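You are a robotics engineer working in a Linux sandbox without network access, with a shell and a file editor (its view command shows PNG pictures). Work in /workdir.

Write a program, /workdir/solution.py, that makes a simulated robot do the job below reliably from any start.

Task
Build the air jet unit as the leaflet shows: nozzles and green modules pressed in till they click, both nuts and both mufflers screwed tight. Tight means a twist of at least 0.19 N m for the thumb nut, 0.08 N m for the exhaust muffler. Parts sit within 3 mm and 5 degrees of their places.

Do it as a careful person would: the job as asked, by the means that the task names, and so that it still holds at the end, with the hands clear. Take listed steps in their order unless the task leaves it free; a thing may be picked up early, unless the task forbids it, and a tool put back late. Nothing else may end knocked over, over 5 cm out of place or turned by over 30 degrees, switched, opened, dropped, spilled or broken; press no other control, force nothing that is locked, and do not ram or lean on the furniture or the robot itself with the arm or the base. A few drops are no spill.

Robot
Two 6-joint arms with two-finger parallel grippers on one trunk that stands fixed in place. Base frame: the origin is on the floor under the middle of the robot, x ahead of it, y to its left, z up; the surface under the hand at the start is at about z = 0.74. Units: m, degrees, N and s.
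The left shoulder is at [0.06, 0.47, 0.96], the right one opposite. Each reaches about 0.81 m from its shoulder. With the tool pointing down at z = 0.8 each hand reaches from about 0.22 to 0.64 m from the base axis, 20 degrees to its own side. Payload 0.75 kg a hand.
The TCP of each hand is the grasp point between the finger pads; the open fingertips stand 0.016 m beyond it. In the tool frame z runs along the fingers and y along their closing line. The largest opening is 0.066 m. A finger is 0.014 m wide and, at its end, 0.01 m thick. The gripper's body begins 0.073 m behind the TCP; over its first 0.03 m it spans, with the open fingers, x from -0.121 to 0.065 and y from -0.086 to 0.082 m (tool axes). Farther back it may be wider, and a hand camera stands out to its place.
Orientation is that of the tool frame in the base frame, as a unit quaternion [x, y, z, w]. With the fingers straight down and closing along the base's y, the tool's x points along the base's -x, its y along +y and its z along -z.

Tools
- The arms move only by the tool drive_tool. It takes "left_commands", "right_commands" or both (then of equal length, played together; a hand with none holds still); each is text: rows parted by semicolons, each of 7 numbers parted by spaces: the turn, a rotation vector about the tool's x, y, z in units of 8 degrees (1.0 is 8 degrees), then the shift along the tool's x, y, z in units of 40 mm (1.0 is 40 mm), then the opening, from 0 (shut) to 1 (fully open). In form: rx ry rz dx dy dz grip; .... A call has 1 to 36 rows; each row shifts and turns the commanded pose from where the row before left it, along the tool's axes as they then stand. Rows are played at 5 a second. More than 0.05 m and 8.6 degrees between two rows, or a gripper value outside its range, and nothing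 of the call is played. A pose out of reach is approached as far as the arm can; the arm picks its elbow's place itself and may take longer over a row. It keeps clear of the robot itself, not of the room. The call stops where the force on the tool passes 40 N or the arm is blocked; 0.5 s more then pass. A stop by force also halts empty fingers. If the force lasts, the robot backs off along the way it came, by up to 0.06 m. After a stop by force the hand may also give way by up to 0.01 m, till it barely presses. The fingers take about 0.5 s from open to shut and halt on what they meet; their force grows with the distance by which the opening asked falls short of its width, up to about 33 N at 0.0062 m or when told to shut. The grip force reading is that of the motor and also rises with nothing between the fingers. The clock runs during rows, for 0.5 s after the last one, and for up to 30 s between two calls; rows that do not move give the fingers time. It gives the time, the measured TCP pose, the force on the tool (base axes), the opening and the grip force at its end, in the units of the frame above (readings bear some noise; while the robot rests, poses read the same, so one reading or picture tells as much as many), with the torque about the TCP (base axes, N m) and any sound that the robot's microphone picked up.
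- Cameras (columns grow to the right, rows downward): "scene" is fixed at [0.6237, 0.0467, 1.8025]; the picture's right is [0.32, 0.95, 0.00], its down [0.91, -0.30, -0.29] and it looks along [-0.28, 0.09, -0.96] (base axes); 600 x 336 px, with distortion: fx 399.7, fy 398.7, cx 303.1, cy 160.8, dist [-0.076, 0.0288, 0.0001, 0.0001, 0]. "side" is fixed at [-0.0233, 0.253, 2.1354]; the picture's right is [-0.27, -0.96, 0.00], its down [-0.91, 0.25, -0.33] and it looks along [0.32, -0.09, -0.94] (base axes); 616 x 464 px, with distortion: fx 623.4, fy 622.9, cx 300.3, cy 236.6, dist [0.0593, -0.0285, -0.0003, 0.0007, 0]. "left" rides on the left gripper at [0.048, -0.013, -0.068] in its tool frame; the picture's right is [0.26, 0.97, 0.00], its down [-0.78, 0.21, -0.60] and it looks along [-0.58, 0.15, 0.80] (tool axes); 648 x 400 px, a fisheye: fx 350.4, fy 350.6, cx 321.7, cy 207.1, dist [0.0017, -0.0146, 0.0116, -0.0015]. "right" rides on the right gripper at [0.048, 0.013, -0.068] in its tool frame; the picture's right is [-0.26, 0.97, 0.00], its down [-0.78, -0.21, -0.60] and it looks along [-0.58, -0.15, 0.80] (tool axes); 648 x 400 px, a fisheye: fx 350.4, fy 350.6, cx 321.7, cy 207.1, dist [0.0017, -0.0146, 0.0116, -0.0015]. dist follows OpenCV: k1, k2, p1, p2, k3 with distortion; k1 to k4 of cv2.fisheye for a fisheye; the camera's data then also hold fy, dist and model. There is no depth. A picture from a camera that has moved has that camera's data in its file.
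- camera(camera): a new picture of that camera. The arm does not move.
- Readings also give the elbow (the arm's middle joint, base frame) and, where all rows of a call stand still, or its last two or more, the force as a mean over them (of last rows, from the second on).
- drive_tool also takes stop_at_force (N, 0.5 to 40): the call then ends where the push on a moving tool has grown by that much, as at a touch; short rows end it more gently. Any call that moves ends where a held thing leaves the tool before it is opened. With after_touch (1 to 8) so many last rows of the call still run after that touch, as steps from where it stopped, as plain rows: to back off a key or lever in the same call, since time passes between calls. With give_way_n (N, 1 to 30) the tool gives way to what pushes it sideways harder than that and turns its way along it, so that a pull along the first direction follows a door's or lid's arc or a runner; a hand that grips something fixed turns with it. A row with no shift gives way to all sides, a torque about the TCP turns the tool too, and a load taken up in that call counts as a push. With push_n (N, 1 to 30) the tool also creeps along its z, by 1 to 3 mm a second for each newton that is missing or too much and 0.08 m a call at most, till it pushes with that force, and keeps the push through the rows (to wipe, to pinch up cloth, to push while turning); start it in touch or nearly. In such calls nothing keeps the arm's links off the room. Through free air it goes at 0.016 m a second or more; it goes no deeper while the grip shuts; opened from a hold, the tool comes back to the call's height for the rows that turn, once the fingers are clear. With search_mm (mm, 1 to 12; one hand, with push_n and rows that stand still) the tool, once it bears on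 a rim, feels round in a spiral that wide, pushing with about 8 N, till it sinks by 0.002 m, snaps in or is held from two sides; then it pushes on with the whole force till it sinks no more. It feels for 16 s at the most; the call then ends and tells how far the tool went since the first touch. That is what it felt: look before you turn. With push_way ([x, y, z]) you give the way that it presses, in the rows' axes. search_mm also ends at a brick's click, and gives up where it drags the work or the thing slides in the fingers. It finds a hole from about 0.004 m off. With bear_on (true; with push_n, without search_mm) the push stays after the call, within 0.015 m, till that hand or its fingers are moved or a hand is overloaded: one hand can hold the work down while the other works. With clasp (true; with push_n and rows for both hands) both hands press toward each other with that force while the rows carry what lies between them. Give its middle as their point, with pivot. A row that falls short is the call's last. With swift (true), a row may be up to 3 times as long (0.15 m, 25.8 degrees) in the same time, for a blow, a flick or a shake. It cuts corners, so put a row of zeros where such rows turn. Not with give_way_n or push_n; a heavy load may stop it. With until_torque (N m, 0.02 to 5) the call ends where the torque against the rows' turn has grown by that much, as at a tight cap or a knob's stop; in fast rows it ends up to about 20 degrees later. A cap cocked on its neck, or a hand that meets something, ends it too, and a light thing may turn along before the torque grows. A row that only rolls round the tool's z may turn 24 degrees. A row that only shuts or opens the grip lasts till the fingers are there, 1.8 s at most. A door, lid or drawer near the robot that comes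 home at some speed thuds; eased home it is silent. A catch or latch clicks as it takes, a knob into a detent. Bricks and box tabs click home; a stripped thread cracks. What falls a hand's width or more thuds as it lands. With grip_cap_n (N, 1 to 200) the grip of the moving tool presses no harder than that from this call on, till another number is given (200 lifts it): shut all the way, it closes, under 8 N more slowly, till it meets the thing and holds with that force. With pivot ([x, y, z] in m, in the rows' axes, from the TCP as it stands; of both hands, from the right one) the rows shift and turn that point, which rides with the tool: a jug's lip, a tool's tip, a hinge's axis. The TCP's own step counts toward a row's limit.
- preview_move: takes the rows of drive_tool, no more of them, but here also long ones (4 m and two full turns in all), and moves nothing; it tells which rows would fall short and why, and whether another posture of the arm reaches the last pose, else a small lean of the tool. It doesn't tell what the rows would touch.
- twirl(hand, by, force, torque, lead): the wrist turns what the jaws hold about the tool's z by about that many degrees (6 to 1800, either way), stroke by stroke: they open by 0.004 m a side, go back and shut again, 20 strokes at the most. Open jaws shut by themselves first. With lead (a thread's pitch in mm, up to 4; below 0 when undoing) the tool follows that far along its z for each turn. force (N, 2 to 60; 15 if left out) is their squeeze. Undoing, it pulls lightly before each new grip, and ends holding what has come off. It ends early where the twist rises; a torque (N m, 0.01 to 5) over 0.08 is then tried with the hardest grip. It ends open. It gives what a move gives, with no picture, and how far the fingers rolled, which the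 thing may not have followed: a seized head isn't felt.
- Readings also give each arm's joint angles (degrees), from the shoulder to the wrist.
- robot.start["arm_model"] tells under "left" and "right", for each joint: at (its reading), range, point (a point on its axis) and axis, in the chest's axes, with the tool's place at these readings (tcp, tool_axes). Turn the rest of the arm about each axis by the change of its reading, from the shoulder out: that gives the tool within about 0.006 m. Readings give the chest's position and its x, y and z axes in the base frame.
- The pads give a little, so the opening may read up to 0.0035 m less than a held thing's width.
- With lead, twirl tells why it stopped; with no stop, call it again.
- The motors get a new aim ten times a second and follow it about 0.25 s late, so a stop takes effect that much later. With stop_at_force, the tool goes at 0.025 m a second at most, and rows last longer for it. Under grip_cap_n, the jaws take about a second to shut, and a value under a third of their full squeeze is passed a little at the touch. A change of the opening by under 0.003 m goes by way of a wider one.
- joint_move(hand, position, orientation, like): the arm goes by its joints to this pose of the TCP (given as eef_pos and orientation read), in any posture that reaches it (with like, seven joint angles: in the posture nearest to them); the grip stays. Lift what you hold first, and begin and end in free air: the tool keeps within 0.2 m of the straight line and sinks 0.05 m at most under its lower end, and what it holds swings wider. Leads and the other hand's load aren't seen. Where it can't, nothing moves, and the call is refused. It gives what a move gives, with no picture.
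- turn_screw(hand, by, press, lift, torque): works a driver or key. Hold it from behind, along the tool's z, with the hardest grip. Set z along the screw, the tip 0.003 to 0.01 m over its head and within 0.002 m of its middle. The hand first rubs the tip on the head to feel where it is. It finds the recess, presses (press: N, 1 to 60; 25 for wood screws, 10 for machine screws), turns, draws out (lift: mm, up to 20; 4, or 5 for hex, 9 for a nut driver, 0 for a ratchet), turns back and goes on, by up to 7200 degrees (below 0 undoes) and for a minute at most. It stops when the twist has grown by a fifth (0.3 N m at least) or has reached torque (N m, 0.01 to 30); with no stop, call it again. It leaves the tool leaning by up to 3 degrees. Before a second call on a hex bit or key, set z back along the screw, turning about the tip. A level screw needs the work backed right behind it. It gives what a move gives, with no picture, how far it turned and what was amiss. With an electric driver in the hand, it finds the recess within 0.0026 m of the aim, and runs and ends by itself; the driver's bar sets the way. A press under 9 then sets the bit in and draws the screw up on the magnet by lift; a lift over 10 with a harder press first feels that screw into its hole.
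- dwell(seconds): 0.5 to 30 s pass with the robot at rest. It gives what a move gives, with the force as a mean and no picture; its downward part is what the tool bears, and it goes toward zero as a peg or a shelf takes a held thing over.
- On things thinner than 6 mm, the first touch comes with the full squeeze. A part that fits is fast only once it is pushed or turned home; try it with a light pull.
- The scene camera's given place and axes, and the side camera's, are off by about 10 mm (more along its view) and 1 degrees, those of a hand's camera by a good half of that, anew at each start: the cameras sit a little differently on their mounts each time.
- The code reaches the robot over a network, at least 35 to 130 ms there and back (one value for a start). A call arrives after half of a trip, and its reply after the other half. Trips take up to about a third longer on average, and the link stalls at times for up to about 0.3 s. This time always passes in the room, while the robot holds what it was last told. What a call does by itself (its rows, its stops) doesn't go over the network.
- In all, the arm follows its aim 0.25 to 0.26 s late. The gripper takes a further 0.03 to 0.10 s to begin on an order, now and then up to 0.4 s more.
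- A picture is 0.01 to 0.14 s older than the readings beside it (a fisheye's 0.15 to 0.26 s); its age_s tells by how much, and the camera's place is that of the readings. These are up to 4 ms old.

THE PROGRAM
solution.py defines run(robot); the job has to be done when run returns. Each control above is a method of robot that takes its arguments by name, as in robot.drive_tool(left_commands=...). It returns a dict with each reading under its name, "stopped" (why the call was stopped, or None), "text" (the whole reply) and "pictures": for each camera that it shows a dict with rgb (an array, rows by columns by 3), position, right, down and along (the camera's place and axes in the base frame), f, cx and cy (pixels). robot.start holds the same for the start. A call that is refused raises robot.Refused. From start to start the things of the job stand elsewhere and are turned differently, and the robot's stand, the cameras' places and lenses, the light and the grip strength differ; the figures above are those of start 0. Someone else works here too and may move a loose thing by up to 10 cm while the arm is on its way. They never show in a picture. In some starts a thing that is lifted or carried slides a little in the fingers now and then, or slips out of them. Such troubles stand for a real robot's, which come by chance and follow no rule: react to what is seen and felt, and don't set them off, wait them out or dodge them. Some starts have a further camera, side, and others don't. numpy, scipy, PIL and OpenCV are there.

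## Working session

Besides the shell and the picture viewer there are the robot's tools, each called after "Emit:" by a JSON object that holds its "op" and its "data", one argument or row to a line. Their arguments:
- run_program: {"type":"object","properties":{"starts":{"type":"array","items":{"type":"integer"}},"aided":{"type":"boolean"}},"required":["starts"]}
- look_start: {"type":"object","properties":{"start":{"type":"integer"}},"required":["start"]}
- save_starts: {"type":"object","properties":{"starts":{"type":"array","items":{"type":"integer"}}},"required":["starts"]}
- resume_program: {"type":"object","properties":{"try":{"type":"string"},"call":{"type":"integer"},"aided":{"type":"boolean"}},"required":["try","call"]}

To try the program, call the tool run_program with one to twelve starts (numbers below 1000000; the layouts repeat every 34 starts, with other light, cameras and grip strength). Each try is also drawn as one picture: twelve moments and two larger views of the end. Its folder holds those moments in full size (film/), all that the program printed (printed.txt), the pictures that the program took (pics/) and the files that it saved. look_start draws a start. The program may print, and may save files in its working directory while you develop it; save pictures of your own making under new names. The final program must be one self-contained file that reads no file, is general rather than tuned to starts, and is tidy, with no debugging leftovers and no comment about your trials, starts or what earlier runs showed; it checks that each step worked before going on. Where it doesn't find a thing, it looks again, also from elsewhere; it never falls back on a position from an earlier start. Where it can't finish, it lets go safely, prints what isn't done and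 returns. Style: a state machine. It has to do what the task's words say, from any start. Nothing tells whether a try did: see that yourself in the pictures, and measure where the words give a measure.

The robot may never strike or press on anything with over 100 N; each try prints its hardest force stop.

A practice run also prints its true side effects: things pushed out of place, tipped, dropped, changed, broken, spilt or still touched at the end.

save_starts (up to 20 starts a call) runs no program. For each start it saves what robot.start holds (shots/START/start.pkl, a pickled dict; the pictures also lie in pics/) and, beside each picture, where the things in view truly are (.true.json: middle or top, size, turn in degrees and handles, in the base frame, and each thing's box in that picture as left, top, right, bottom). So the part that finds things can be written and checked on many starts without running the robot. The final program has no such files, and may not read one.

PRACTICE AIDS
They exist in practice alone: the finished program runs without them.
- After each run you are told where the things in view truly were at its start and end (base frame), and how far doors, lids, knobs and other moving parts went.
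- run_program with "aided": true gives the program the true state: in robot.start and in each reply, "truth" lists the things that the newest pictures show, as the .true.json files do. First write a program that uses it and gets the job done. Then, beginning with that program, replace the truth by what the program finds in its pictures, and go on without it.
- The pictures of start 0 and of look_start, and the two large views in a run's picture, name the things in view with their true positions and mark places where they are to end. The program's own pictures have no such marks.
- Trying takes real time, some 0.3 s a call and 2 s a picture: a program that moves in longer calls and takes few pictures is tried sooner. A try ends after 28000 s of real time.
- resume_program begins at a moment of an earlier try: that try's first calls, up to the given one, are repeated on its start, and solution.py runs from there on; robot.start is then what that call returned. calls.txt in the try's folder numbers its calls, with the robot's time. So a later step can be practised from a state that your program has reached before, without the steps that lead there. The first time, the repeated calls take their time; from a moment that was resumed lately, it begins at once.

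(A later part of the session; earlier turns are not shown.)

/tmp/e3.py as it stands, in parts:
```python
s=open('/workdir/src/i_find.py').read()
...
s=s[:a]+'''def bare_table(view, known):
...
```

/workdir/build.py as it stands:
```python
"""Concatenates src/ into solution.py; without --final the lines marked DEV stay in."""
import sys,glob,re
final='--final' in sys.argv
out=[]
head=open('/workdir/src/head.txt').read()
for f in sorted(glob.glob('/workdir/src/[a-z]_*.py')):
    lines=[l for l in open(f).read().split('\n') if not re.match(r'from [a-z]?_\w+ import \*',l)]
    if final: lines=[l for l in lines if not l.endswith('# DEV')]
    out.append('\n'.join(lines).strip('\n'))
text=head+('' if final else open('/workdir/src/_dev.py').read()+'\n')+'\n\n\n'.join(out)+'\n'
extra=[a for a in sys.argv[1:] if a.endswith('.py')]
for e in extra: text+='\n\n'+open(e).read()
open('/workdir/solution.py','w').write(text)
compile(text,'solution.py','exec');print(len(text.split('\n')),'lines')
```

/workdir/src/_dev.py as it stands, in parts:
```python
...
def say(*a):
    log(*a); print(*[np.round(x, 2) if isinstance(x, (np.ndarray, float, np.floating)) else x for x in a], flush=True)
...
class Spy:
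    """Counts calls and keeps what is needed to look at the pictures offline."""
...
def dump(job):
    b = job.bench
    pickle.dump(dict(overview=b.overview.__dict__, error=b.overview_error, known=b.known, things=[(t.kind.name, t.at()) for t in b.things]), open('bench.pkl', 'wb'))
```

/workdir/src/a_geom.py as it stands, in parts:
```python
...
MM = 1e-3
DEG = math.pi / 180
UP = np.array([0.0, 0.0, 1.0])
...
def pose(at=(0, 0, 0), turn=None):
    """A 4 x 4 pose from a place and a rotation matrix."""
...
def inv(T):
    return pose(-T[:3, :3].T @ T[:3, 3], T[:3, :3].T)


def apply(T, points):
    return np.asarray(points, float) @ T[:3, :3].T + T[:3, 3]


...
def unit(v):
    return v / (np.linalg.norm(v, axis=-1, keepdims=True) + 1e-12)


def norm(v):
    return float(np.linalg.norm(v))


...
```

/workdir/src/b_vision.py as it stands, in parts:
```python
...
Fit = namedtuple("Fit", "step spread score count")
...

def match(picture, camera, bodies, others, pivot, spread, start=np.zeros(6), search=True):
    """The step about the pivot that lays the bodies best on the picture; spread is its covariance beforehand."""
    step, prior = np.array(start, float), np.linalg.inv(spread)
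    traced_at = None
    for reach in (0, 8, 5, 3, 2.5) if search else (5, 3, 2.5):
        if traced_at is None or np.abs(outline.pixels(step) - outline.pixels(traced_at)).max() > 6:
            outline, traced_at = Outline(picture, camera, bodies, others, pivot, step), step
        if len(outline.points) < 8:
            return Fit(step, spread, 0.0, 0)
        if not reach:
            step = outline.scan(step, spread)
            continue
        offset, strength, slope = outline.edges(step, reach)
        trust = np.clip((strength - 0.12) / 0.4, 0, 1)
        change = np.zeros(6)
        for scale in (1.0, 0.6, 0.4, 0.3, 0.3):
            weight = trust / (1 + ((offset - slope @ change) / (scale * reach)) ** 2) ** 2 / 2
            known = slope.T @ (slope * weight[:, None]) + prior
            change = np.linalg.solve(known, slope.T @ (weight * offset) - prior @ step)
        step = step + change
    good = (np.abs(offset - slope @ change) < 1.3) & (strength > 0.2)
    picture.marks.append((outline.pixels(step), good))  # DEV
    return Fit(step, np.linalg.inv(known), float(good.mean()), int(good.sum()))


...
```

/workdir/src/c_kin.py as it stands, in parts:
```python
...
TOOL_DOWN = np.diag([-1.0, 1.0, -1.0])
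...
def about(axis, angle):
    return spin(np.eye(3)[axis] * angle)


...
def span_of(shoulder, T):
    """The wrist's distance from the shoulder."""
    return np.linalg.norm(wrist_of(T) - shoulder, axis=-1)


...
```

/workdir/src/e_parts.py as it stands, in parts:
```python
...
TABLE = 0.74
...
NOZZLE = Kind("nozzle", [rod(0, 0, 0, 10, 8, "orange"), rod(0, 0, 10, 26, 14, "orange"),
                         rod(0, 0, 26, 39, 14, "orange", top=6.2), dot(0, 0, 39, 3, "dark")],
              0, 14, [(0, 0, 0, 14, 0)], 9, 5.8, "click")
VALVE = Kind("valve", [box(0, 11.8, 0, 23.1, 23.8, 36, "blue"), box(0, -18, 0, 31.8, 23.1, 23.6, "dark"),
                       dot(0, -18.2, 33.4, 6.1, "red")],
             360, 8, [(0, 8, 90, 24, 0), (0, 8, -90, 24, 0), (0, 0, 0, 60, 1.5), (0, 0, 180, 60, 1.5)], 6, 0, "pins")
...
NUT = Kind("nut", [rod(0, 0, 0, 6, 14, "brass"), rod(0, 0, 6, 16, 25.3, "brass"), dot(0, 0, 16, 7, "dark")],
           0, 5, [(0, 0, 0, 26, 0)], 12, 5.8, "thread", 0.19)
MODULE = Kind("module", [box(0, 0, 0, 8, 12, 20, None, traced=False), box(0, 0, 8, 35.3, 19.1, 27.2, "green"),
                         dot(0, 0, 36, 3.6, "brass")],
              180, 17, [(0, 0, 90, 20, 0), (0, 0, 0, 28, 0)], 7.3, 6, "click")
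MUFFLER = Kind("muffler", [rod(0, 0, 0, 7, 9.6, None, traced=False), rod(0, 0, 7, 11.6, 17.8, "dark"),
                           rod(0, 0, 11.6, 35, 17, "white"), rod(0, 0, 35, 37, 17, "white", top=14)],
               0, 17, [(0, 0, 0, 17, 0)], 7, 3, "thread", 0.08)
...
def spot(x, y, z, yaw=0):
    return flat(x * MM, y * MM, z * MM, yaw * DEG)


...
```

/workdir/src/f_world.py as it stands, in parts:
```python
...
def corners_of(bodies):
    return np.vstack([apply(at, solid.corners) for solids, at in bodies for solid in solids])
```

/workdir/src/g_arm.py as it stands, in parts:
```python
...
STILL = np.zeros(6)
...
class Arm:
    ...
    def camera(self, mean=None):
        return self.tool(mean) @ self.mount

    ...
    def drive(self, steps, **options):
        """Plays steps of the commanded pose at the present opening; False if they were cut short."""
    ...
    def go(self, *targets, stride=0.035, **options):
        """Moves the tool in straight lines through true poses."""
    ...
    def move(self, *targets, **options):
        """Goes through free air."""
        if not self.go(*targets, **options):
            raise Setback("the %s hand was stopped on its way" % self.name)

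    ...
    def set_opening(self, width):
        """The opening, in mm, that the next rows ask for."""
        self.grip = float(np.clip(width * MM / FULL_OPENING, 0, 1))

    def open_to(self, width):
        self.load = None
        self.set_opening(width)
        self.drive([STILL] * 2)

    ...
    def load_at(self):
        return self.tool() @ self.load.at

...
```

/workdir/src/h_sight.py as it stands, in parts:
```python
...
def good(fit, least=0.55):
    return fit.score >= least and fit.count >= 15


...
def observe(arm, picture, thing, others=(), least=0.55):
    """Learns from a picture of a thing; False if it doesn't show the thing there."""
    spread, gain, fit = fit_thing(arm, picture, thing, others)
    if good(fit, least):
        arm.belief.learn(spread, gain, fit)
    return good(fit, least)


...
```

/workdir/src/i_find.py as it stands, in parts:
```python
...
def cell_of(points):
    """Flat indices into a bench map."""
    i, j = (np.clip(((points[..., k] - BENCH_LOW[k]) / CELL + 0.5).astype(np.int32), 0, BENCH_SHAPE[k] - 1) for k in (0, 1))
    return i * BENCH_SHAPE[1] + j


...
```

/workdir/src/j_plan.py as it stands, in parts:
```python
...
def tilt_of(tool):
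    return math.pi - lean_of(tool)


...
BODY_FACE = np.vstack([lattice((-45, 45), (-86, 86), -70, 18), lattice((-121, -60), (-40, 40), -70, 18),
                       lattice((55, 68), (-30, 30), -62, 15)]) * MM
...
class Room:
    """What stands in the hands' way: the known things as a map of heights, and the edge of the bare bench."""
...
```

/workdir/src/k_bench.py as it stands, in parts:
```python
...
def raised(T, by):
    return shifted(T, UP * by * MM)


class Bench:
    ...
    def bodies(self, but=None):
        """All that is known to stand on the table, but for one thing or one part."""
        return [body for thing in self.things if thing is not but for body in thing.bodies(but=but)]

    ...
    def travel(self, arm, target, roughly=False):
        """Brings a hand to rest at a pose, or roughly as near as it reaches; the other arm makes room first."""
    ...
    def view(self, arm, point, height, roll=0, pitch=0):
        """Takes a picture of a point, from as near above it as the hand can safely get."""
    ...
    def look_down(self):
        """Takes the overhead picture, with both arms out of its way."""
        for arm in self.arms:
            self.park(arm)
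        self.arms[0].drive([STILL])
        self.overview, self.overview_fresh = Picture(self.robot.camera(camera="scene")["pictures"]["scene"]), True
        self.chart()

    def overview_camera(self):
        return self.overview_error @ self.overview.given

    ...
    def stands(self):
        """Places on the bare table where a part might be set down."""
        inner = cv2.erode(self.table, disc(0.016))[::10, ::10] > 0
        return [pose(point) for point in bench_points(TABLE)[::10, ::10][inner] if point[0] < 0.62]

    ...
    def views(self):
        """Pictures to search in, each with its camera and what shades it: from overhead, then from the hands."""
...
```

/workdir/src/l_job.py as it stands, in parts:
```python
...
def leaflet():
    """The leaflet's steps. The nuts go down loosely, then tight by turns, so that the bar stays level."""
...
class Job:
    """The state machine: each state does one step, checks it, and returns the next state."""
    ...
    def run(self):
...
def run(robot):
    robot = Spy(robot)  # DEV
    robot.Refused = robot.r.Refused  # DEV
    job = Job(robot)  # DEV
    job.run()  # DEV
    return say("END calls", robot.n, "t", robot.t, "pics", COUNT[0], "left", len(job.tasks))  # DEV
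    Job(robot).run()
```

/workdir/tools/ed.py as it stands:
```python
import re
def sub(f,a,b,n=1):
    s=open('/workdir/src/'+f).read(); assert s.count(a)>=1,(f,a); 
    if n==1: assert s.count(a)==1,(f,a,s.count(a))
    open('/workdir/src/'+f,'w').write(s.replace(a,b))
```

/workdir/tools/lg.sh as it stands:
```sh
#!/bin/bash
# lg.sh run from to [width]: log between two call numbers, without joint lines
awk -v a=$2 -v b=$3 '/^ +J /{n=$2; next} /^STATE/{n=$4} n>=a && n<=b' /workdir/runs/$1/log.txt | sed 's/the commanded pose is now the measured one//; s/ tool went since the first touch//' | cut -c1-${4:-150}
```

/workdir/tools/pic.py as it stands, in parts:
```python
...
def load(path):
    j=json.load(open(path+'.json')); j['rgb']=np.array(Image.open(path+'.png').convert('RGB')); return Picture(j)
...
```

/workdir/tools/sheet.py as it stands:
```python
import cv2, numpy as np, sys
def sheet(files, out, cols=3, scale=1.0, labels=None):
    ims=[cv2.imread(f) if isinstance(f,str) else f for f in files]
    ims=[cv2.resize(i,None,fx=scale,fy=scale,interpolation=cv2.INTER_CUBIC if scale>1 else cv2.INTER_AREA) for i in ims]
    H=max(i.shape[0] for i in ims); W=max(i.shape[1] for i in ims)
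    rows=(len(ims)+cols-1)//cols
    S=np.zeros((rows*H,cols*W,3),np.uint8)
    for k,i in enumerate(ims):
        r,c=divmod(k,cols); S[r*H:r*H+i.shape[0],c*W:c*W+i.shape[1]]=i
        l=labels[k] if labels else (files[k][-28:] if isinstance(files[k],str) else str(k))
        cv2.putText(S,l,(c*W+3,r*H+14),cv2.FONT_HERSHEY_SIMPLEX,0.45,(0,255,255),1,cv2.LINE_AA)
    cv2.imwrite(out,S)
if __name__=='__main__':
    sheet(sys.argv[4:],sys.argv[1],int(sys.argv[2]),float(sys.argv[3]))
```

```bash
cd /workdir; for s in 4 14 19; do echo == $s; grep -E "TRIAL|SETBACK" runs/018_start$s/log.txt | cut -c1-160; done
```

```text
== 4
TRIAL (0, 0, 0) 36 8/9 8/9 8/9 8/10 3/17 3/16 2/16 2/16
TRIAL (1.8, 0, 0) 17 8/9 -9/8 -22/-20 -22/-20
TRIAL (-1.8, 0, 0) 19 20/21 8/9 -21/-21 -21/-21
TRIAL (0, 0.9, 0.45) 14 20/20 0/-3 0/-4
TRIAL (0.5, -1, 0.45) 19 20/20 5/-6 -22/-20 -22/-20
TRIAL (0, 1.6, 0) 29 20/21 9/20 8/9 8/9 8/9 7/-8 7/-8
TRIAL (1.5, 1, -0.3) 12 -3/-2 -3/-2
== 14
SETBACK call 87 set_down something is in the way of the bar
TRIAL (0, 0, 0) 13 -4/-1 -4/-1
TRIAL (1.8, 0, 0) 9 -3/-1 -3/-1
TRIAL (-1.8, 0, 0) 22 21/21 21/21 21/21 -2/-3 -2/-3
TRIAL (0, 0.9, 0.45) 32 9/9 -5/6 -7/5 -9/7 -9/7 -11/9 -10/9
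SETBACK call 246 sink_bar the bar did not go into its seat
TRIAL (0.5, -1, 0.45) 19 21/21 9/-8 7/-11 -1/-17 -1/-17
TRIAL (0, 1.6, 0) 31 21/21 21/21 6/-4 6/-7 5/-7 5/-7 5/-7
TRIAL (1.5, 1, -0.3) 17 21/22 -6/2 -7/1
== 19
SETBACK call 80 lift the bar has left the fingers
TRIAL (0, 0, 0) 13 -3/-5 -3/-5
TRIAL (1.8, 0, 0) 14 15/13 -19/-20 -19/-20
TRIAL (-1.8, 0, 0) 34 21/21 9/9 9/9 8/11 10/9 10/9 10/9
TRIAL (0, 0.9, 0.45) 35 15/27 12/21 10/21 10/21 10/21 5/28 5/28 6/27
SETBACK call 261 sink_bar the bar did not go into its seat
TRIAL (0.5, -1, 0.45) 20 5/9 -9/8 -10/6 -28/-14 -28/-14
SETBACK call 305 sink_bar the bar did not go into its seat
TRIAL (0, 1.6, 0) 19 22/20 10/8 -29/-12 -29/-12
SETBACK call 331 sink_bar the bar did not go into its seat
TRIAL (1.5, 1, -0.3) 18 18/26 18/26 -9/2 -10/2
SETBACK call 357 sink_bar the bar did not go into its seat
SETBACK call 371 sink_bar pop from empty list
SETBACK call 378 sink_bar pop from empty list
SETBACK call 393 sink_bar pop from empty list
SETBACK call 399 sink_bar pop from empty list
```

```bash
cd /workdir; sed -n 188,300p runs/018_start11/log.txt | grep -v "  J " | cut -c1-150
```

```text
STATE choose call 73 t 150.5 fit bar
   pick 1.31 left tilt 12.0 across 18 [661.55 372.76 761.11]
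STATE approach call 73 t 150.5 fit bar
   pic 20 call 76 left
   obs bar 0.0 0 [0. 0. 0.] [ 0. -0.  0.]
   obs bar 0.73 157 [19.89  7.78 -1.39] [0.04 0.08 0.05]
STATE choose call 76 t 160.0 fit bar
   pick 1.83 left tilt 36.0 across 18 [680.65 382.76 761.06]
STATE approach call 76 t 160.0 fit bar
   pic 21 call 79 left
   obs bar 0.73 105 [-0.46  0.17 -1.1 ] [ 0.04  0.08 -0.07]
STATE grip call 79 t 166.8 fit bar
   settled 3 [ 0.38 -0.42 -0.58] [-0.21 -0.22  0.18]
   shut 17.1 33.4 [-8.2  0.6  0.5]
STATE lift call 84 t 173.3 fit bar
   pic 22 call 86 left
   load bar 0.82 103 [-0.04  0.06 -0.06] [-0.19 -0.04 -0.03] 
STATE carry call 86 t 175.6 fit bar
   drop 1.4 [600. 420. 740.] False
STATE set_down call 86 t 175.6 fit bar
   pic 23 call 89 left
   load bar 0.82 103 [-0.05  0.05 -0.08] [-0.15 -0.09  0.  ] 
   settled 0 [ 0.07 -1.42 -1.38] [-0.21  0.06 -0.46]
   lower 0.88 -0.38 [-3.7  1.3  1.1]
   pic 24 call 94 left
   obs bar 0.73 99 [-0.06  0.75 -1.23] [0.06 0.08 0.05]
STATE choose call 94 t 187.6 fit bar
   pick 0.01 left tilt 0.0 across 18 [598.96 421.81 760.  ]
STATE approach call 94 t 187.6 fit bar
   pic 25 call 97 left
   obs bar 0.78 187 [-0.28  0.27 -1.  ] [0.05 0.12 0.15]
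STATE grip call 97 t 192.6 fit bar
   settled 0 [ 0.9  -0.23  0.1 ] [ 0.09 -0.09 -0.22]
   shut 17.3 33.0 [-2.   0.9  2. ]
STATE lift call 100 t 196.9 fit bar
   pic 26 call 102 left
   load bar 0.73 112 [-0.    0.12  0.09] [-0.29 -0.38  0.04] 
STATE carry call 102 t 199.2 fit bar
   drop 0.0 [470.66 163.6  785.3 ] True
STATE align call 102 t 199.2 fit bar
   pic 27 call 105 left
   obs manifold 0.89 165 [-0.56 -0.33  0.74] [-0.    0.03 -0.06]
   load bar 0.76 115 [-0.19  0.08 -0.14] [-0.23 -0.8   0.14] 
   settled 2 [ 0.02  0.6  -1.24] [ 0.23 -0.12  0.09]
   pic 28 call 110 left
   obs manifold 0.87 158 [ 0.17 -0.04  0.53] [-0.02  0.    0.01]
   load bar 0.73 111 [0.11 0.17 0.27] [-0.4   0.19 -0.17] 
   aligned [ 1.01  0.11 -0.53  0.08 -1.2  -0.13]
   settled 2 [-0.03  0.48 -0.17] [ 0.3  -0.22 -0.04]
   pic 29 call 114 left
   obs manifold 0.89 165 [-0.09 -0.07  0.22] [ 0.02  0.02 -0.03]
   load bar 0.74 113 [0.25 0.2  0.42] [-0.45  0.54 -0.28] 
   aligned [ 0.28  0.13  0.03  0.32 -0.66 -0.2 ]
STATE sink_bar call 114 t 212.1 fit bar
   settled 2 [-0.08  0.06  0.13] [ 0.16 -0.68 -0.06]
   lower 19.87 20.05 [-2.2  2.3  1.8]
   lower 15.37 18.79 [-0.6  0.7  3.7]
   lower 10.87 13.56 [ 1.4 -1.2  2.3]
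   lower 6.37 7.21 [0.1 0.  2.8]
   lower 1.87 4.04 [-1.3  0.9  2.8]
   lower -2 -0.7 [-2.5  0.5  2.6]
   pic 30 call 123 left
   obs manifold 0.86 156 [ 0.3  -0.42 -0.07] [-0.  0.  0.]
   load bar 0.7 93 [ 0.09 -0.13 -1.76] [0.74 6.66 1.53] 
   sunk [-2.05 -1.33  1.25 -1.58  7.09 -1.72]
   ends [ 14.16 -11.67]
   STOP left [ 2.8 -1.2  9.6] the left tool went since the first touch: [0.0015, 0.0001, -0.0009]
   pressed 7 -2.47
   pic 31 call 127 left
   obs manifold 0.85 153 [-0.33  0.2   0.7 ] [0.07 0.06 0.01]
   load bar 0.74 89 [-0.13 -0.1  -1.08] [0.43 2.63 0.52] 
```

```bash
cd /workdir; python3 - <<'E'
import sys; sys.path[:0]=['tools']
from sheet import sheet
import subprocess
subprocess.run("python3 tools/sheet.py /tmp/s.png 2 1.0 runs/018_start11/o029_p.jpg runs/018_start11/o030_p.jpg runs/018_start11/o031_p.jpg runs/018_start11/o033_p.jpg",shell=True)
E
```

```text
(no output)
```

View /tmp/s.png

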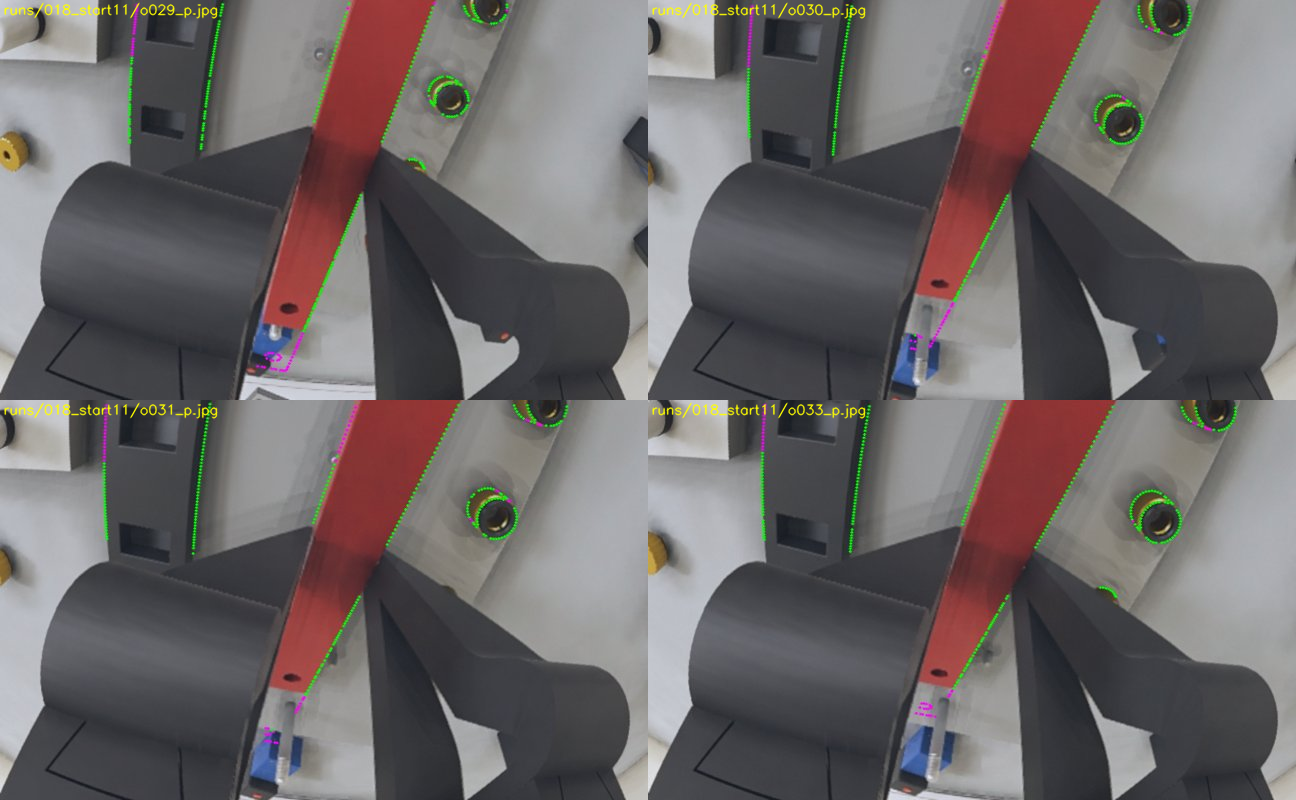

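```bash
cd /workdir; for r in 017_start1 018_start19; do n=$(grep -n "has left the fingers" runs/$r/log.txt | head -1 | cut -d: -f1); sed -n "$((n-12)),$((n+14))p" runs/$r/log.txt | cut -c1-220; echo; done; grep -c "slid \[" runs/01[5-8]*/log.txt | grep -v ":0"; grep -h "slid \[" runs/01[5-8]*/log.txt | head -20
```

```text
   pic 73 call 280 left
   obs valve 0.92 136 [ 1.09 -0.23  0.03] [ 0.02 -0.05  0.17]
STATE grip call 280 t 503.6 fit valve
      J 281 l 4 [ 10.02  28.73  21.31  -2.85  41.87 143.5 ] [-0.18 -0.5  -0.28 -0.2   0.24 -0.18] 38.4
      J 282 l 2 [ 10.01  28.71  21.36  -1.91  41.63 142.38] [-0.07 -0.76 -0.66  0.22  0.06 -0.43] 38.4
   settled 1 [ 0.8   0.27 -0.69] [-0.62 -0.   -0.1 ]
      J 283 l 1 [ 10.01  28.75  21.27  -1.83  41.45 141.96] [-0.08 -0.81 -0.57  0.14  0.24 -0.01] 23.2
   shut 23.2 33.0 [-1.1 -0.3  0.7]
STATE lift call 283 t 507.8 fit valve
      J 284 l 8 [ 10.06  22.27  20.55  -2.02  48.46 141.98] [-0.13 -1.48 -1.13 -0.11  0.39  0.28] 0.0
   STOP left [-1.3 -0.9  0.3] stopped in row 8 (left hand): the held thing left the tool; the commanded pose is now the measured one
      J 285 l 0 [  9.99  22.25  20.57  -1.87  48.96 141.8 ] [-0.02 -1.14 -0.63 -0.14 -0.19  0.  ] 0.0
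SETBACK call 285 lift the valve has left the fingers
STATE recover call 285 t 511.2 fit valve
      J 286 l 2 [  9.99  22.27  20.48  -1.64  48.84 141.91] [-0.02 -1.16 -0.54 -0.37 -0.08 -0.11] 34.0
      J 287 l 8 [ 10.01  15.7   17.93  -1.79  57.65 141.91] [-0.1  -1.41 -1.15  0.02  0.45  0.05] 34.0
STATE choose call 287 t 514.5 fit valve
   pick 1.42 left tilt 0.0 across 24 [522.54 444.62 764.  ]
STATE approach call 287 t 514.5 fit valve
      J 288 l 17 [-1.76 34.2   1.73 -3.1  56.04 69.4 ] [-0.44 -0.36 -0.41  0.07  0.11 -0.49] 38.1
   pic 74 call 289 left
   obs valve 0.81 113 [ 0.3  -0.09 -0.02] [-0.02  0.01 -0.06]
STATE grip call 289 t 521.3 fit valve
      J 290 l 4 [-1.84 38.68  1.6  -2.81 52.42 69.57] [-0.14 -0.77 -0.    0.07 -0.69 -0.01] 38.1
      J 291 l 2 [-1.85 38.68  1.65 -2.76 51.64 69.03] [-0.1  -0.87 -0.68 -0.2  -0.06 -0.09] 38.1
   settled 1 [-0.27 -0.21  0.92] [-0.08 -0.15 -0.34]
      J 292 l 1 [-1.84 38.66  1.71 -2.81 51.35 69.08] [-0.12 -0.85 -0.73 -0.16  0.23 -0.14] 23.4

STATE grip call 73 t 144.3 fit bar
      J 74 l 2 [-24.83  56.57 -40.28  -3.73  71.75  66.35] [-0.42 -0.3  -1.33 -0.15 -0.12  0.24] 32.0
      J 75 l 4 [-24.81  60.03 -40.89  -3.98  69.09  66.47] [-0.16 -0.85 -0.43 -0.09 -0.62 -0.16] 32.0
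      J 76 l 2 [-24.83  60.01 -40.66  -3.68  68.65  66.45] [-0.13 -2.58  0.62  0.05 -0.5  -0.14] 32.0
      J 77 l 2 [-24.84  60.04 -40.41  -3.73  68.87  65.97] [-0.14 -1.15 -0.38 -0.26  0.11 -0.02] 32.0
   settled 2 [ 0.65 -0.21  0.72] [-0.26 -0.24 -0.32]
      J 78 l 1 [-24.86  60.03 -40.38  -3.73  68.85  65.96] [-0.12 -1.14 -0.41 -0.26  0.12 -0.01] 17.2
   shut 17.2 30.6 [ 2.5 -0.8 -0.2]
STATE lift call 78 t 150.3 fit bar
      J 79 l 8 [-24.86  55.94 -41.13  -3.77  73.99  66.06] [-0.15 -2.44 -0.82 -0.01 -0.15 -0.02] 0.0
   STOP left [-5.6  3.1  0.2] stopped in row 8 (left hand): the held thing left the tool; the commanded pose is now the measured one
      J 80 l 0 [-24.84  56.03 -41.23  -3.84  74.15  66.1 ] [-0.17 -1.72 -0.03  0.02 -0.32  0.05] 0.0
SETBACK call 80 lift the bar has left the fingers
STATE recover call 80 t 153.4 fit bar
      J 81 l 2 [-24.88  56.03 -40.88  -3.69  73.86  66.04] [-0.13 -1.72 -0.38 -0.13 -0.03  0.11] 27.8
      J 82 l 9 [-24.88  51.88 -45.12  -3.65  82.39  65.98] [-0.15 -2.19 -1.24 -0.1   0.19  0.16] 27.8
STATE choose call 82 t 156.9 fit bar
STATE search call 82 t 156.9 fit bar
      J 83 l 20 [-86.69 -13.06  41.62  -3.76  59.72  -1.25] [-0.6  -0.93  0.19 -0.13 -0.28 -0.39] 27.8
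      J 84 l 0 [-86.97 -13.24  41.96  -3.76  59.54  -1.52] [-0.32 -0.75 -0.16 -0.13 -0.09 -0.12] 27.8
      J 85 l 1 [-86.97 -13.2   41.97  -3.76  59.49  -1.52] [-0.32 -0.79 -0.16 -0.13 -0.05 -0.12] 27.8
   sighted bar 0.98 0.57 0.23 85.0
   sighted bar 0.54 0.58 0.35 85.0
      J 87 l 20 [-24.3   39.77 -27.13  -3.82  75.58  -1.15] [ 0.1  -0.64 -0.98 -0.07  0.19 -0.14] 66.2
      J 88 l 0 [-24.31  39.73 -27.12  -3.81  75.61  -1.15] [ 0.11 -0.6  -0.99 -0.07  0.16 -0.14] 66.2
   pic 21 call 89 left
   sighted bar 0.91 0.57 0.24 85.0

runs/015_start1/log.txt:1
runs/015_start4/log.txt:3
runs/015_start6/log.txt:1
runs/017_start10/log.txt:1
runs/017_start14/log.txt:1
runs/017_start15/log.txt:2
runs/017_start4/log.txt:2
runs/017_start6/log.txt:2
runs/018_start11/log.txt:3
runs/018_start14/log.txt:1
runs/018_start19/log.txt:1
   slid [-0.21 -0.39 -3.55 -0.01 -0.5   0.03]
   slid [ 0.01  2.76  3.54  0.58 -0.37  0.1 ]
   slid [ 0.01 -1.89  2.38 -0.35 -0.1   0.07]
   slid [-2.13 -0.01  3.58 -0.18  0.03 -0.2 ]
   slid [ 0.11 -1.48  2.68 -0.72 -0.41  0.42]
   slid [ 2.86 -0.47  1.18 -0.93 -1.35 -0.01]
   slid [ 2.95  0.4  -0.65  0.67 -1.75  0.14]
   slid [-0.28 -3.34  4.93 -1.38  0.09 -0.75]
   slid [-7.37 -0.04 -6.73 -0.04  1.44 -0.03]
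   slid [-0.09  1.69  2.79  0.48  0.02  0.04]
   slid [-0.18 -2.76  1.34 -0.61  0.67  0.15]
   slid [-4.75 -0.16 -3.02 -0.23  1.24 -0.14]
   slid [-3.75 -0.3  -1.42 -0.34  1.29  0.6 ]
   slid [-4.17  0.04  3.08 -0.01 17.27 -0.82]
   slid [-4.58 -0.11  1.37 -0.3  16.14  0.17]
   slid [-4.16  0.26  2.01  0.22 16.35  0.28]
   slid [ 2.05  0.36  2.73  0.34 -2.5   0.22]
   slid [-1.74 -0.19  4.43 -0.63  6.15 -0.78]
```

```bash
cd /workdir; tools/lg.sh 018_start14 78 88; echo; tools/lg.sh 018_start4 95 140 | grep -v "obs\|pic\|load" | head -70
```

```text
STATE carry call 78 t 156.1 fit bar
   drop 1.39 [480.  80. 740.] False
STATE set_down call 78 t 156.1 fit bar
   pic 22 call 81 left
   load bar 0.92 120 [0.41 0.4  0.67] [-0.68 -0.57  0.68] 
   unsettled [ -4.     4.99 -10.9 ] [ 0.93  0.96 -0.15]
   lower 10.4 14.47 [-4.1  3.1 19.9]
SETBACK call 87 set_down something is in the way of the bar
STATE recover call 87 t 170.8 fit bar
STATE carry call 88 t 173.7 fit bar
   drop 1.43 [540. 460. 740.] False
STATE set_down call 88 t 173.7 fit bar
   detour [-0.08 -0.08 -0.07 -0.05 -0.02  0.01  0.02  0.   -0.01 -0.02 -0.03 -0.05 -0.05]

   unsettled [ 1.11 -0.35  0.73] [-0.11 -0.47  0.04]
   aligned [ 1.13  0.6   1.07 -0.12 -0.32 -0.08]
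   settled 2 [ 0.11 -0.55  1.23] [-0.16 -0.24 -0.09]
   aligned [ 0.31 -0.2   1.16 -0.25 -0.16 -0.04]
STATE sink_bar call 106 t 184.7 fit bar
   settled 0 [ 0.31 -0.2   1.16] [-0.25 -0.16 -0.04]
   lower 18.84 20.41 [-0.2 -0.8  1.4]
   lower 14.34 13.49 [-0.6  0.3 -0.3]
   lower 9.84 9.31 [ 0.8 -0.5  0.6]
   lower 5.34 8.54 [-0.9  0.6 10. ]
   sunk [ 0.61  1.    8.55  1.08 -0.13 -0.1 ]
   ends [8.32 8.79]
   STOP left [-7.4 -1.   5.9] the left: [-0.0002, 0.0006, -0.0003]
   pressed 7 8.14
   lower 3.64 8.15 [-3.5  2.1 14.2]
   sunk [ 0.23  1.18  8.57  1.96 -0.31 -0.09]
   ends [8.   9.15]
   STOP left [-4.9 -2.8  6.8] the left: [-0.0002, -0.0001, -0.0003]
   pressed 7 8.48
   lower 3.98 8.39 [-3.6  3.  14.7]
   sunk [ 0.49  1.14  8.59  2.68 -0.39 -0.21]
   ends [7.89 9.3 ]
   STOP left [-5.7 -0.8  5.3] the left: [-0.0001, 0.0007, -0.0003]
   pressed 7 8.6
   lower 4.1 8.59 [-3.9  4.5 15.7]
   sunk [ 0.09  1.25  8.63  3.24 -0.48 -0.2 ]
   ends [7.76 9.5 ]
   STOP left [-5.2 -1.1  4.4] the left: [-0.0001, 0.0001, -0.0002]
   pressed 7 8.48
   lower 3.98 8.39 [-4.1  3.2 15.5]
   sunk [ 1.89  0.89  9.6   3.41 -3.9  -1.23]
   ends [ 2.52 16.68]
   rubbed 9.34 [-8.1  6.3 10. ]
   lower 4.84 9.36 [-4.8  3.1 16.9]
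   sunk [ 2.9   0.9   9.59  3.94 -3.64 -1.29]
   ends [ 3.01 16.18]
   rubbed 9.61 [-6.3  5.5  8.3]
   lower 5.11 9.44 [-4.2  3.  14.6]
   sunk [ 2.92  1.06  9.3   4.55 -3.78 -1.36]
   ends [ 2.5  16.11]
```

```bash
cd /workdir; python3 - <<'E'
import sys; sys.path[:0]=['tools']
from ed import sub
sub('b_vision.py','''    return Fit(step, np.linalg.inv(known), float(good.mean()), int(good.sum()))
''','''    share = min(good.mean(), 2 * weakest_share(unit(slope[:, :3]), good))
    return Fit(step, np.linalg.inv(known), float(share), int(good.sum()))
''')
sub('b_vision.py','''def match(picture''','''def weakest_share(ways, found):
    """The share of the edges that were found, among those that face the worst way: a bar's sides alone don't place it."""
    some, every = (rows.T @ rows + 2 * np.eye(3) for rows in (ways[found], ways))
    return np.linalg.eigvals(np.linalg.solve(every, some)).real.min()


def match(picture''')
sub('h_sight.py','''    return fit.score >= least and fit.count >= 15
''','''    return fit.score >= least and fit.count >= 15 and np.trace(fit.spread[:2, :2]) < (3 * MM) ** 2
''')
E
cat tools/top.py tools/tplan.py tools/truth.py | head -80; python3 -c "
import json;print(json.dumps(json.load(open('/workdir/shots/0/pics/000_scene.true.json')))[:900])" 2>/dev/null || ls shots/0 shots/0/pics
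```

```text
import sys,pickle; sys.path[:0]=['/workdir/src','/workdir/tools']
from h_sight import *
from truth import things
from sheet import sheet
def top(s,cam='scene',res=.0028,z=.745):
    d=pickle.load(open(f'/workdir/shots/{s}/start.pkl','rb'))
    p=Picture(d['pictures'][cam])
    Y,X=np.meshgrid(np.arange(.85,-.55,-res),np.arange(1.0,.1,-res))
    u=p.project(apply(inv(p.given),np.dstack([X,Y,X*0+z])))
    im=np.clip(p.sample(u)[...,::-1]*255*p.inside(u,0)[...,None],0,255).astype(np.uint8).copy()
    px=lambda x,y:(int((.85-y)/res),int((1.0-x)/res))
    for sy in(.47,-.47): cv2.circle(im,px(.06,sy),int(.59/res),(0,255,255),1,cv2.LINE_AA)
    return im
if __name__=='__main__':
    S=[int(a) for a in sys.argv[2:]]
    sheet([top(s,sys.argv[1]) for s in S],'/workdir/v/a.png',3,1,[str(s) for s in S])
import sys,pickle,json,time; sys.path[:0]=['/workdir/src','/workdir/tools']
from j_plan import *
from truth import things
class A:
    def __init__(s,n): s.name=n;s.shoulder=np.array([.06,.47*SIDES[n],.96])
    def offsets(s): return np.zeros(6)
arms=[A('left'),A('right')]
def layout(s):
    T=things(s);g=lambda n:[flat(*t['centre'][:2],TABLE,t['yaw']*DEG) for t in T if t['name']==n]
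    M=g('valve manifold')[0]@spot(0,-2.5,0);nz=g('air nozzle');tray=flat(*np.mean([a[:3,3] for a in nz],0),yaw_of(nz[0])+math.pi)
    parts=[(k,tray@a) for k,a in TRAY_SEATS]+[(VALVE,a) for a in g('solenoid valve')]+[(BAR,a) for a in g('clamp bar')]+[(NUT,a) for a in g('thumb nut')]
    d=pickle.load(open(f'/workdir/shots/{s}/start.pkl','rb'));p=Picture(d['pictures']['scene'])
    c=[a for sc,a in sightings(p,p.given,[Body(NUT.solids,flat(z=TABLE))],0,(),.6) if norm((a-parts[-1][1])[:2,3])>.04]
    parts.append((NUT,shifted(c[0],UP*TABLE) if c else shifted(tray@spot(110,0,0),[0,0,0])))
    return M,tray,parts
for s in map(int,sys.argv[1:]):
    M,tray,parts=layout(s);fixed=[Body(MANIFOLD.solids,M),Body(TRAY.solids,tray)]
    pts=np.vstack([apply(at,so.corners) for sol,at in fixed+[Body(k.solids,a) for k,a in parts] for so in sol])
    m=np.zeros(BENCH_SHAPE,np.uint8);cv2.fillConvexPoly(m,cv2.convexHull(((pts[:,:2]-BENCH_LOW)[:,::-1]/CELL).astype(np.int32)),1)
    P=bench_points(TABLE);tab=(m>0)|((P[...,0]>pts[:,0].min())&(P[...,0]<.56)&(P[...,1]>-.3)&(P[...,1]<.6))
    air=cv2.dilate((tab|(P[...,0]<.3)).astype(np.uint8),disc(.04));air=(cv2.distanceTransform(air,2,5)-cv2.distanceTransform(1-air,2,5))*CELL
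    st=P[::10,::10][cv2.erode(tab.astype(np.uint8),disc(.01))[::10,::10]>0]
    out=[];t0=time.time()
    for kind,seat in UNIT_SEATS:
        cand=[i for i,(k,a) in enumerate(parts) if k is kind];i=min(cand,key=lambda i:norm(parts[i][1][:2,3]-arms[0].shoulder[:2]));place=parts.pop(i)[1]
        room=Room(fixed+[Body(k.solids,a) for k,a in parts],air)
        stands=np.array([pose(p) for p in st]+([M@l for l in UNIT_LEDGES] if kind not in(VALVE,BAR) else []))
        R=Route(arms,room,kind,M@seat,stands);txt=''
        for hop in range(4):
            pr,arm,g,tw=R.pick(place)
            if hop==0: txt='%.1f'%pr
            if not np.isfinite(pr): break
            _,place,done=R.drop(arm,g);txt+='%s%d%s'%(arm.name[0].upper(),round(tilt_of(g.at)/DEG),('*' if g.price else '')+('' if done else '^' if place[2,3]>.75 else '_'))
            if done: break
        fixed.append(Body(kind.solids,M@seat));out.append(kind.name[:2]+txt)
    print(s,' '.join(out),'%.0fs'%(time.time()-t0),flush=True)
import json,glob,numpy as np
def things(s):
    out=[]
    for f in sorted(glob.glob(f'/workdir/shots/{s}/pics/*.true.json')):
        for t in json.load(open(f))['things']:
            if not any(o['name']==t['name'] and np.allclose(o['centre'],t['centre'],atol=1e-4) for o in out): out.append(t)
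    return out
{"time_s": 0.0, "things": [{"name": "valve manifold", "centre": [0.369, 0.171, 0.773], "size": [0.27, 0.15, 0.067], "yaw": 68.0, "tilt": 0, "foot_top_z": [0.74, 0.807], "box": [267, 147, 371, 209]}, {"name": "solenoid valve", "centre": [0.433, 0.552, 0.756], "size": [0.024, 0.06, 0.033], "yaw": 164.0, "tilt": 0, "foot_top_z": [0.74, 0.773], "box": [444, 150, 471, 163]}, {"name": "solenoid valve", "centre": [0.358, 0.386, 0.756], "size": [0.024, 0.06, 0.033], "yaw": 155.0, "tilt": 0, "foot_top_z": [0.74, 0.773], "box": [380, 144, 404, 156]}, {"name": "solenoid valve", "centre": [0.551, 0.079, 0.756], "size": [0.024, 0.06, 0.033], "yaw": -119.0, "tilt": 0, "foot_top_z": [0.74, 0.773], "box": [301, 241, 315, 267]}, {"name": "solenoid valve", "centre": [0.452, 0.396, 0.756], "size": [0.024, 0.06, 0.033], "yaw": 72.0, "tilt": 0, "foot_top_z": [0.74, 0.773], "box": [402, 169, 415, 193]}, {"nam
```

```bash
cd /workdir; python3 tools/top.py scene 12 18 21 23 32 33 2>&1 | tail -3
```

```text
(no output)
```

View /workdir/v/a.png

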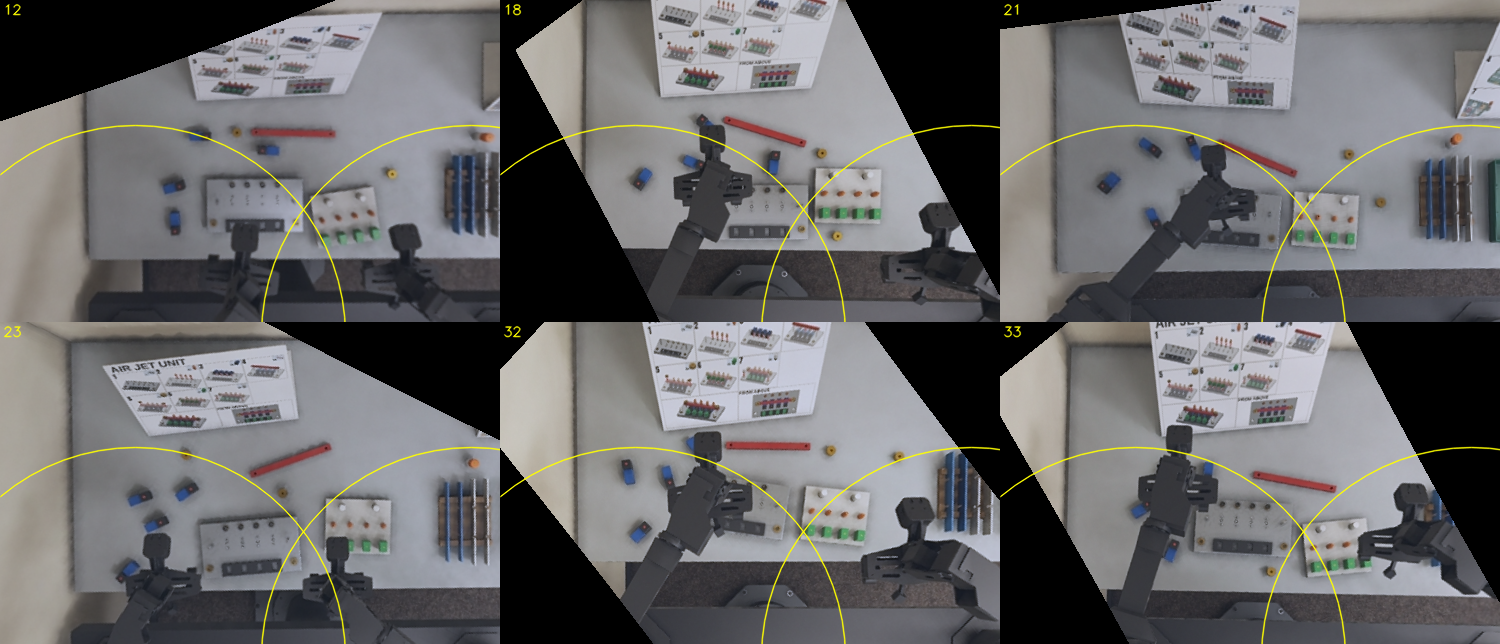

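```bash
cd /workdir; cat > /tmp/x3.py <<'E'

class Trial(Job):
    def take_stock(self):
        Job.take_stock(self)
        self.views, self.order = [], [NOZZLE, MODULE, MUFFLER, NUT, VALVE, NOZZLE, MODULE, MUFFLER, NUT]
        self.touches()
        return self.next_drop
    def touches(self):
        b, arm = self.bench, self.bench.arms[0]
        c = corners_of(b.bodies())[:, :2]
        S = [s for s in b.stands() if norm((s[:3, 3] - arm.shoulder)[:2]) < 0.46 and s[0, 3] > 0.33 and s[1, 3] < 0.6 and b.airspace.ravel()[cell_of(s[None, :3, 3])][0] > 0.09]
        if not S: return
        at = max(S, key=lambda s: np.linalg.norm(c - s[:2, 3], axis=1).min())
        gap = np.linalg.norm(c - at[:2, 3], axis=1).min()
        say("touch place", at[:2, 3], gap)
        if gap < 0.1: return
        arm.set_opening(18); out = []
        for lean in (0, 46, 52, 58, 64, 70, -30, -36, -42, -48, -54, -60):
            poses = np.array([raised(at, 75 if lean < -40 else 50) @ spot(0, 0, 0, yaw) @ pose(turn=TOOL_DOWN @ about(1, -lean * DEG)) for yaw in range(0, 360, 10)])
            low = np.array([raised(T, -1000 * (T[2, 3] - TABLE) + 10) for T in poses])
            price = Room([], b.airspace).price(arm, np.array([raised(T, 100) for T in low]), 18) + Room([], b.airspace).price(arm, np.array([raised(T, 150) for T in low]), 18)
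            room = b.room()
            for k, T in enumerate(low):
                p = apply(T, BODY_FACE); price[k] += 50 * (room.tops[3][0][cell_of(p)] > np.maximum(p[:, 2], TABLE + 0.003)).any() + 50 * (span_of(arm.shoulder, T) > 0.59)
            if price.min() > 20: out.append("%d:-" % lean); continue
            T = poses[price.argmin()]
            b.travel(arm, T)
            arm.go(raised(T, -1000 * (T[2, 3] - TABLE) - 6), stride=0.003, stop_at_force=7, free=False)
            tool = arm.tool()
            out.append("%.1f:%.1f(%.0f)" % (math.copysign(tilt_of(tool) / DEG, lean), (tool[2, 3] - TABLE) / MM, arm.force[2]))
            arm.go(raised(arm.tool(), 30), stride=0.01)
        say("HULL", *out)
    def next_drop(self):
        if not self.order:
            self.bench.look_down(); self.keep(self.bench.overview, self.bench.overview_camera(), None, "scene")
            pickle.dump(self.views, open("views.pkl", "wb"))
            return None
        kind = self.order.pop(0)
        self.tasks = [t for t in leaflet() if t.kind is kind][:1]
        return self.choose
    def keep(self, picture, camera, arm, tag):
        self.views.append(dict(picture=picture.__dict__, camera=camera, tool=arm and arm.tool(), width=arm and arm.width, tag=tag, truth=self.robot.truth,
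                               origin=self.origin, things=[(t.kind.name, t.at(), [(p.kind.name, p.at) for p in t.parts]) for t in self.bench.things]))
    def carry(self):
        arm = self.arm; self.origin = arm.load_at(); name = arm.load.kind.name
        if len(self.order) < 4: arm.move(raised(arm.tool(), 50), rest=1)
        arm.open_to(66); arm.drive([STILL] * 5)
        for roll in (0, 70):
            p = self.bench.view(arm, self.origin[:3, 3] * [1, 1, 0] + UP * TABLE, 0.16, roll)
            observe(arm, p, self.tray); observe(arm, p, self.unit)
            self.keep(p, arm.camera(), arm, name)
        return self.next_drop
    def recover(self):
        Job.recover(self); self.lost = None
        return self.next_drop
def run(robot):
    robot = Spy(robot); robot.Refused = robot.r.Refused
    Trial(robot).run()
E
python3 build.py /tmp/x3.py
```

```text
2040 lines
```

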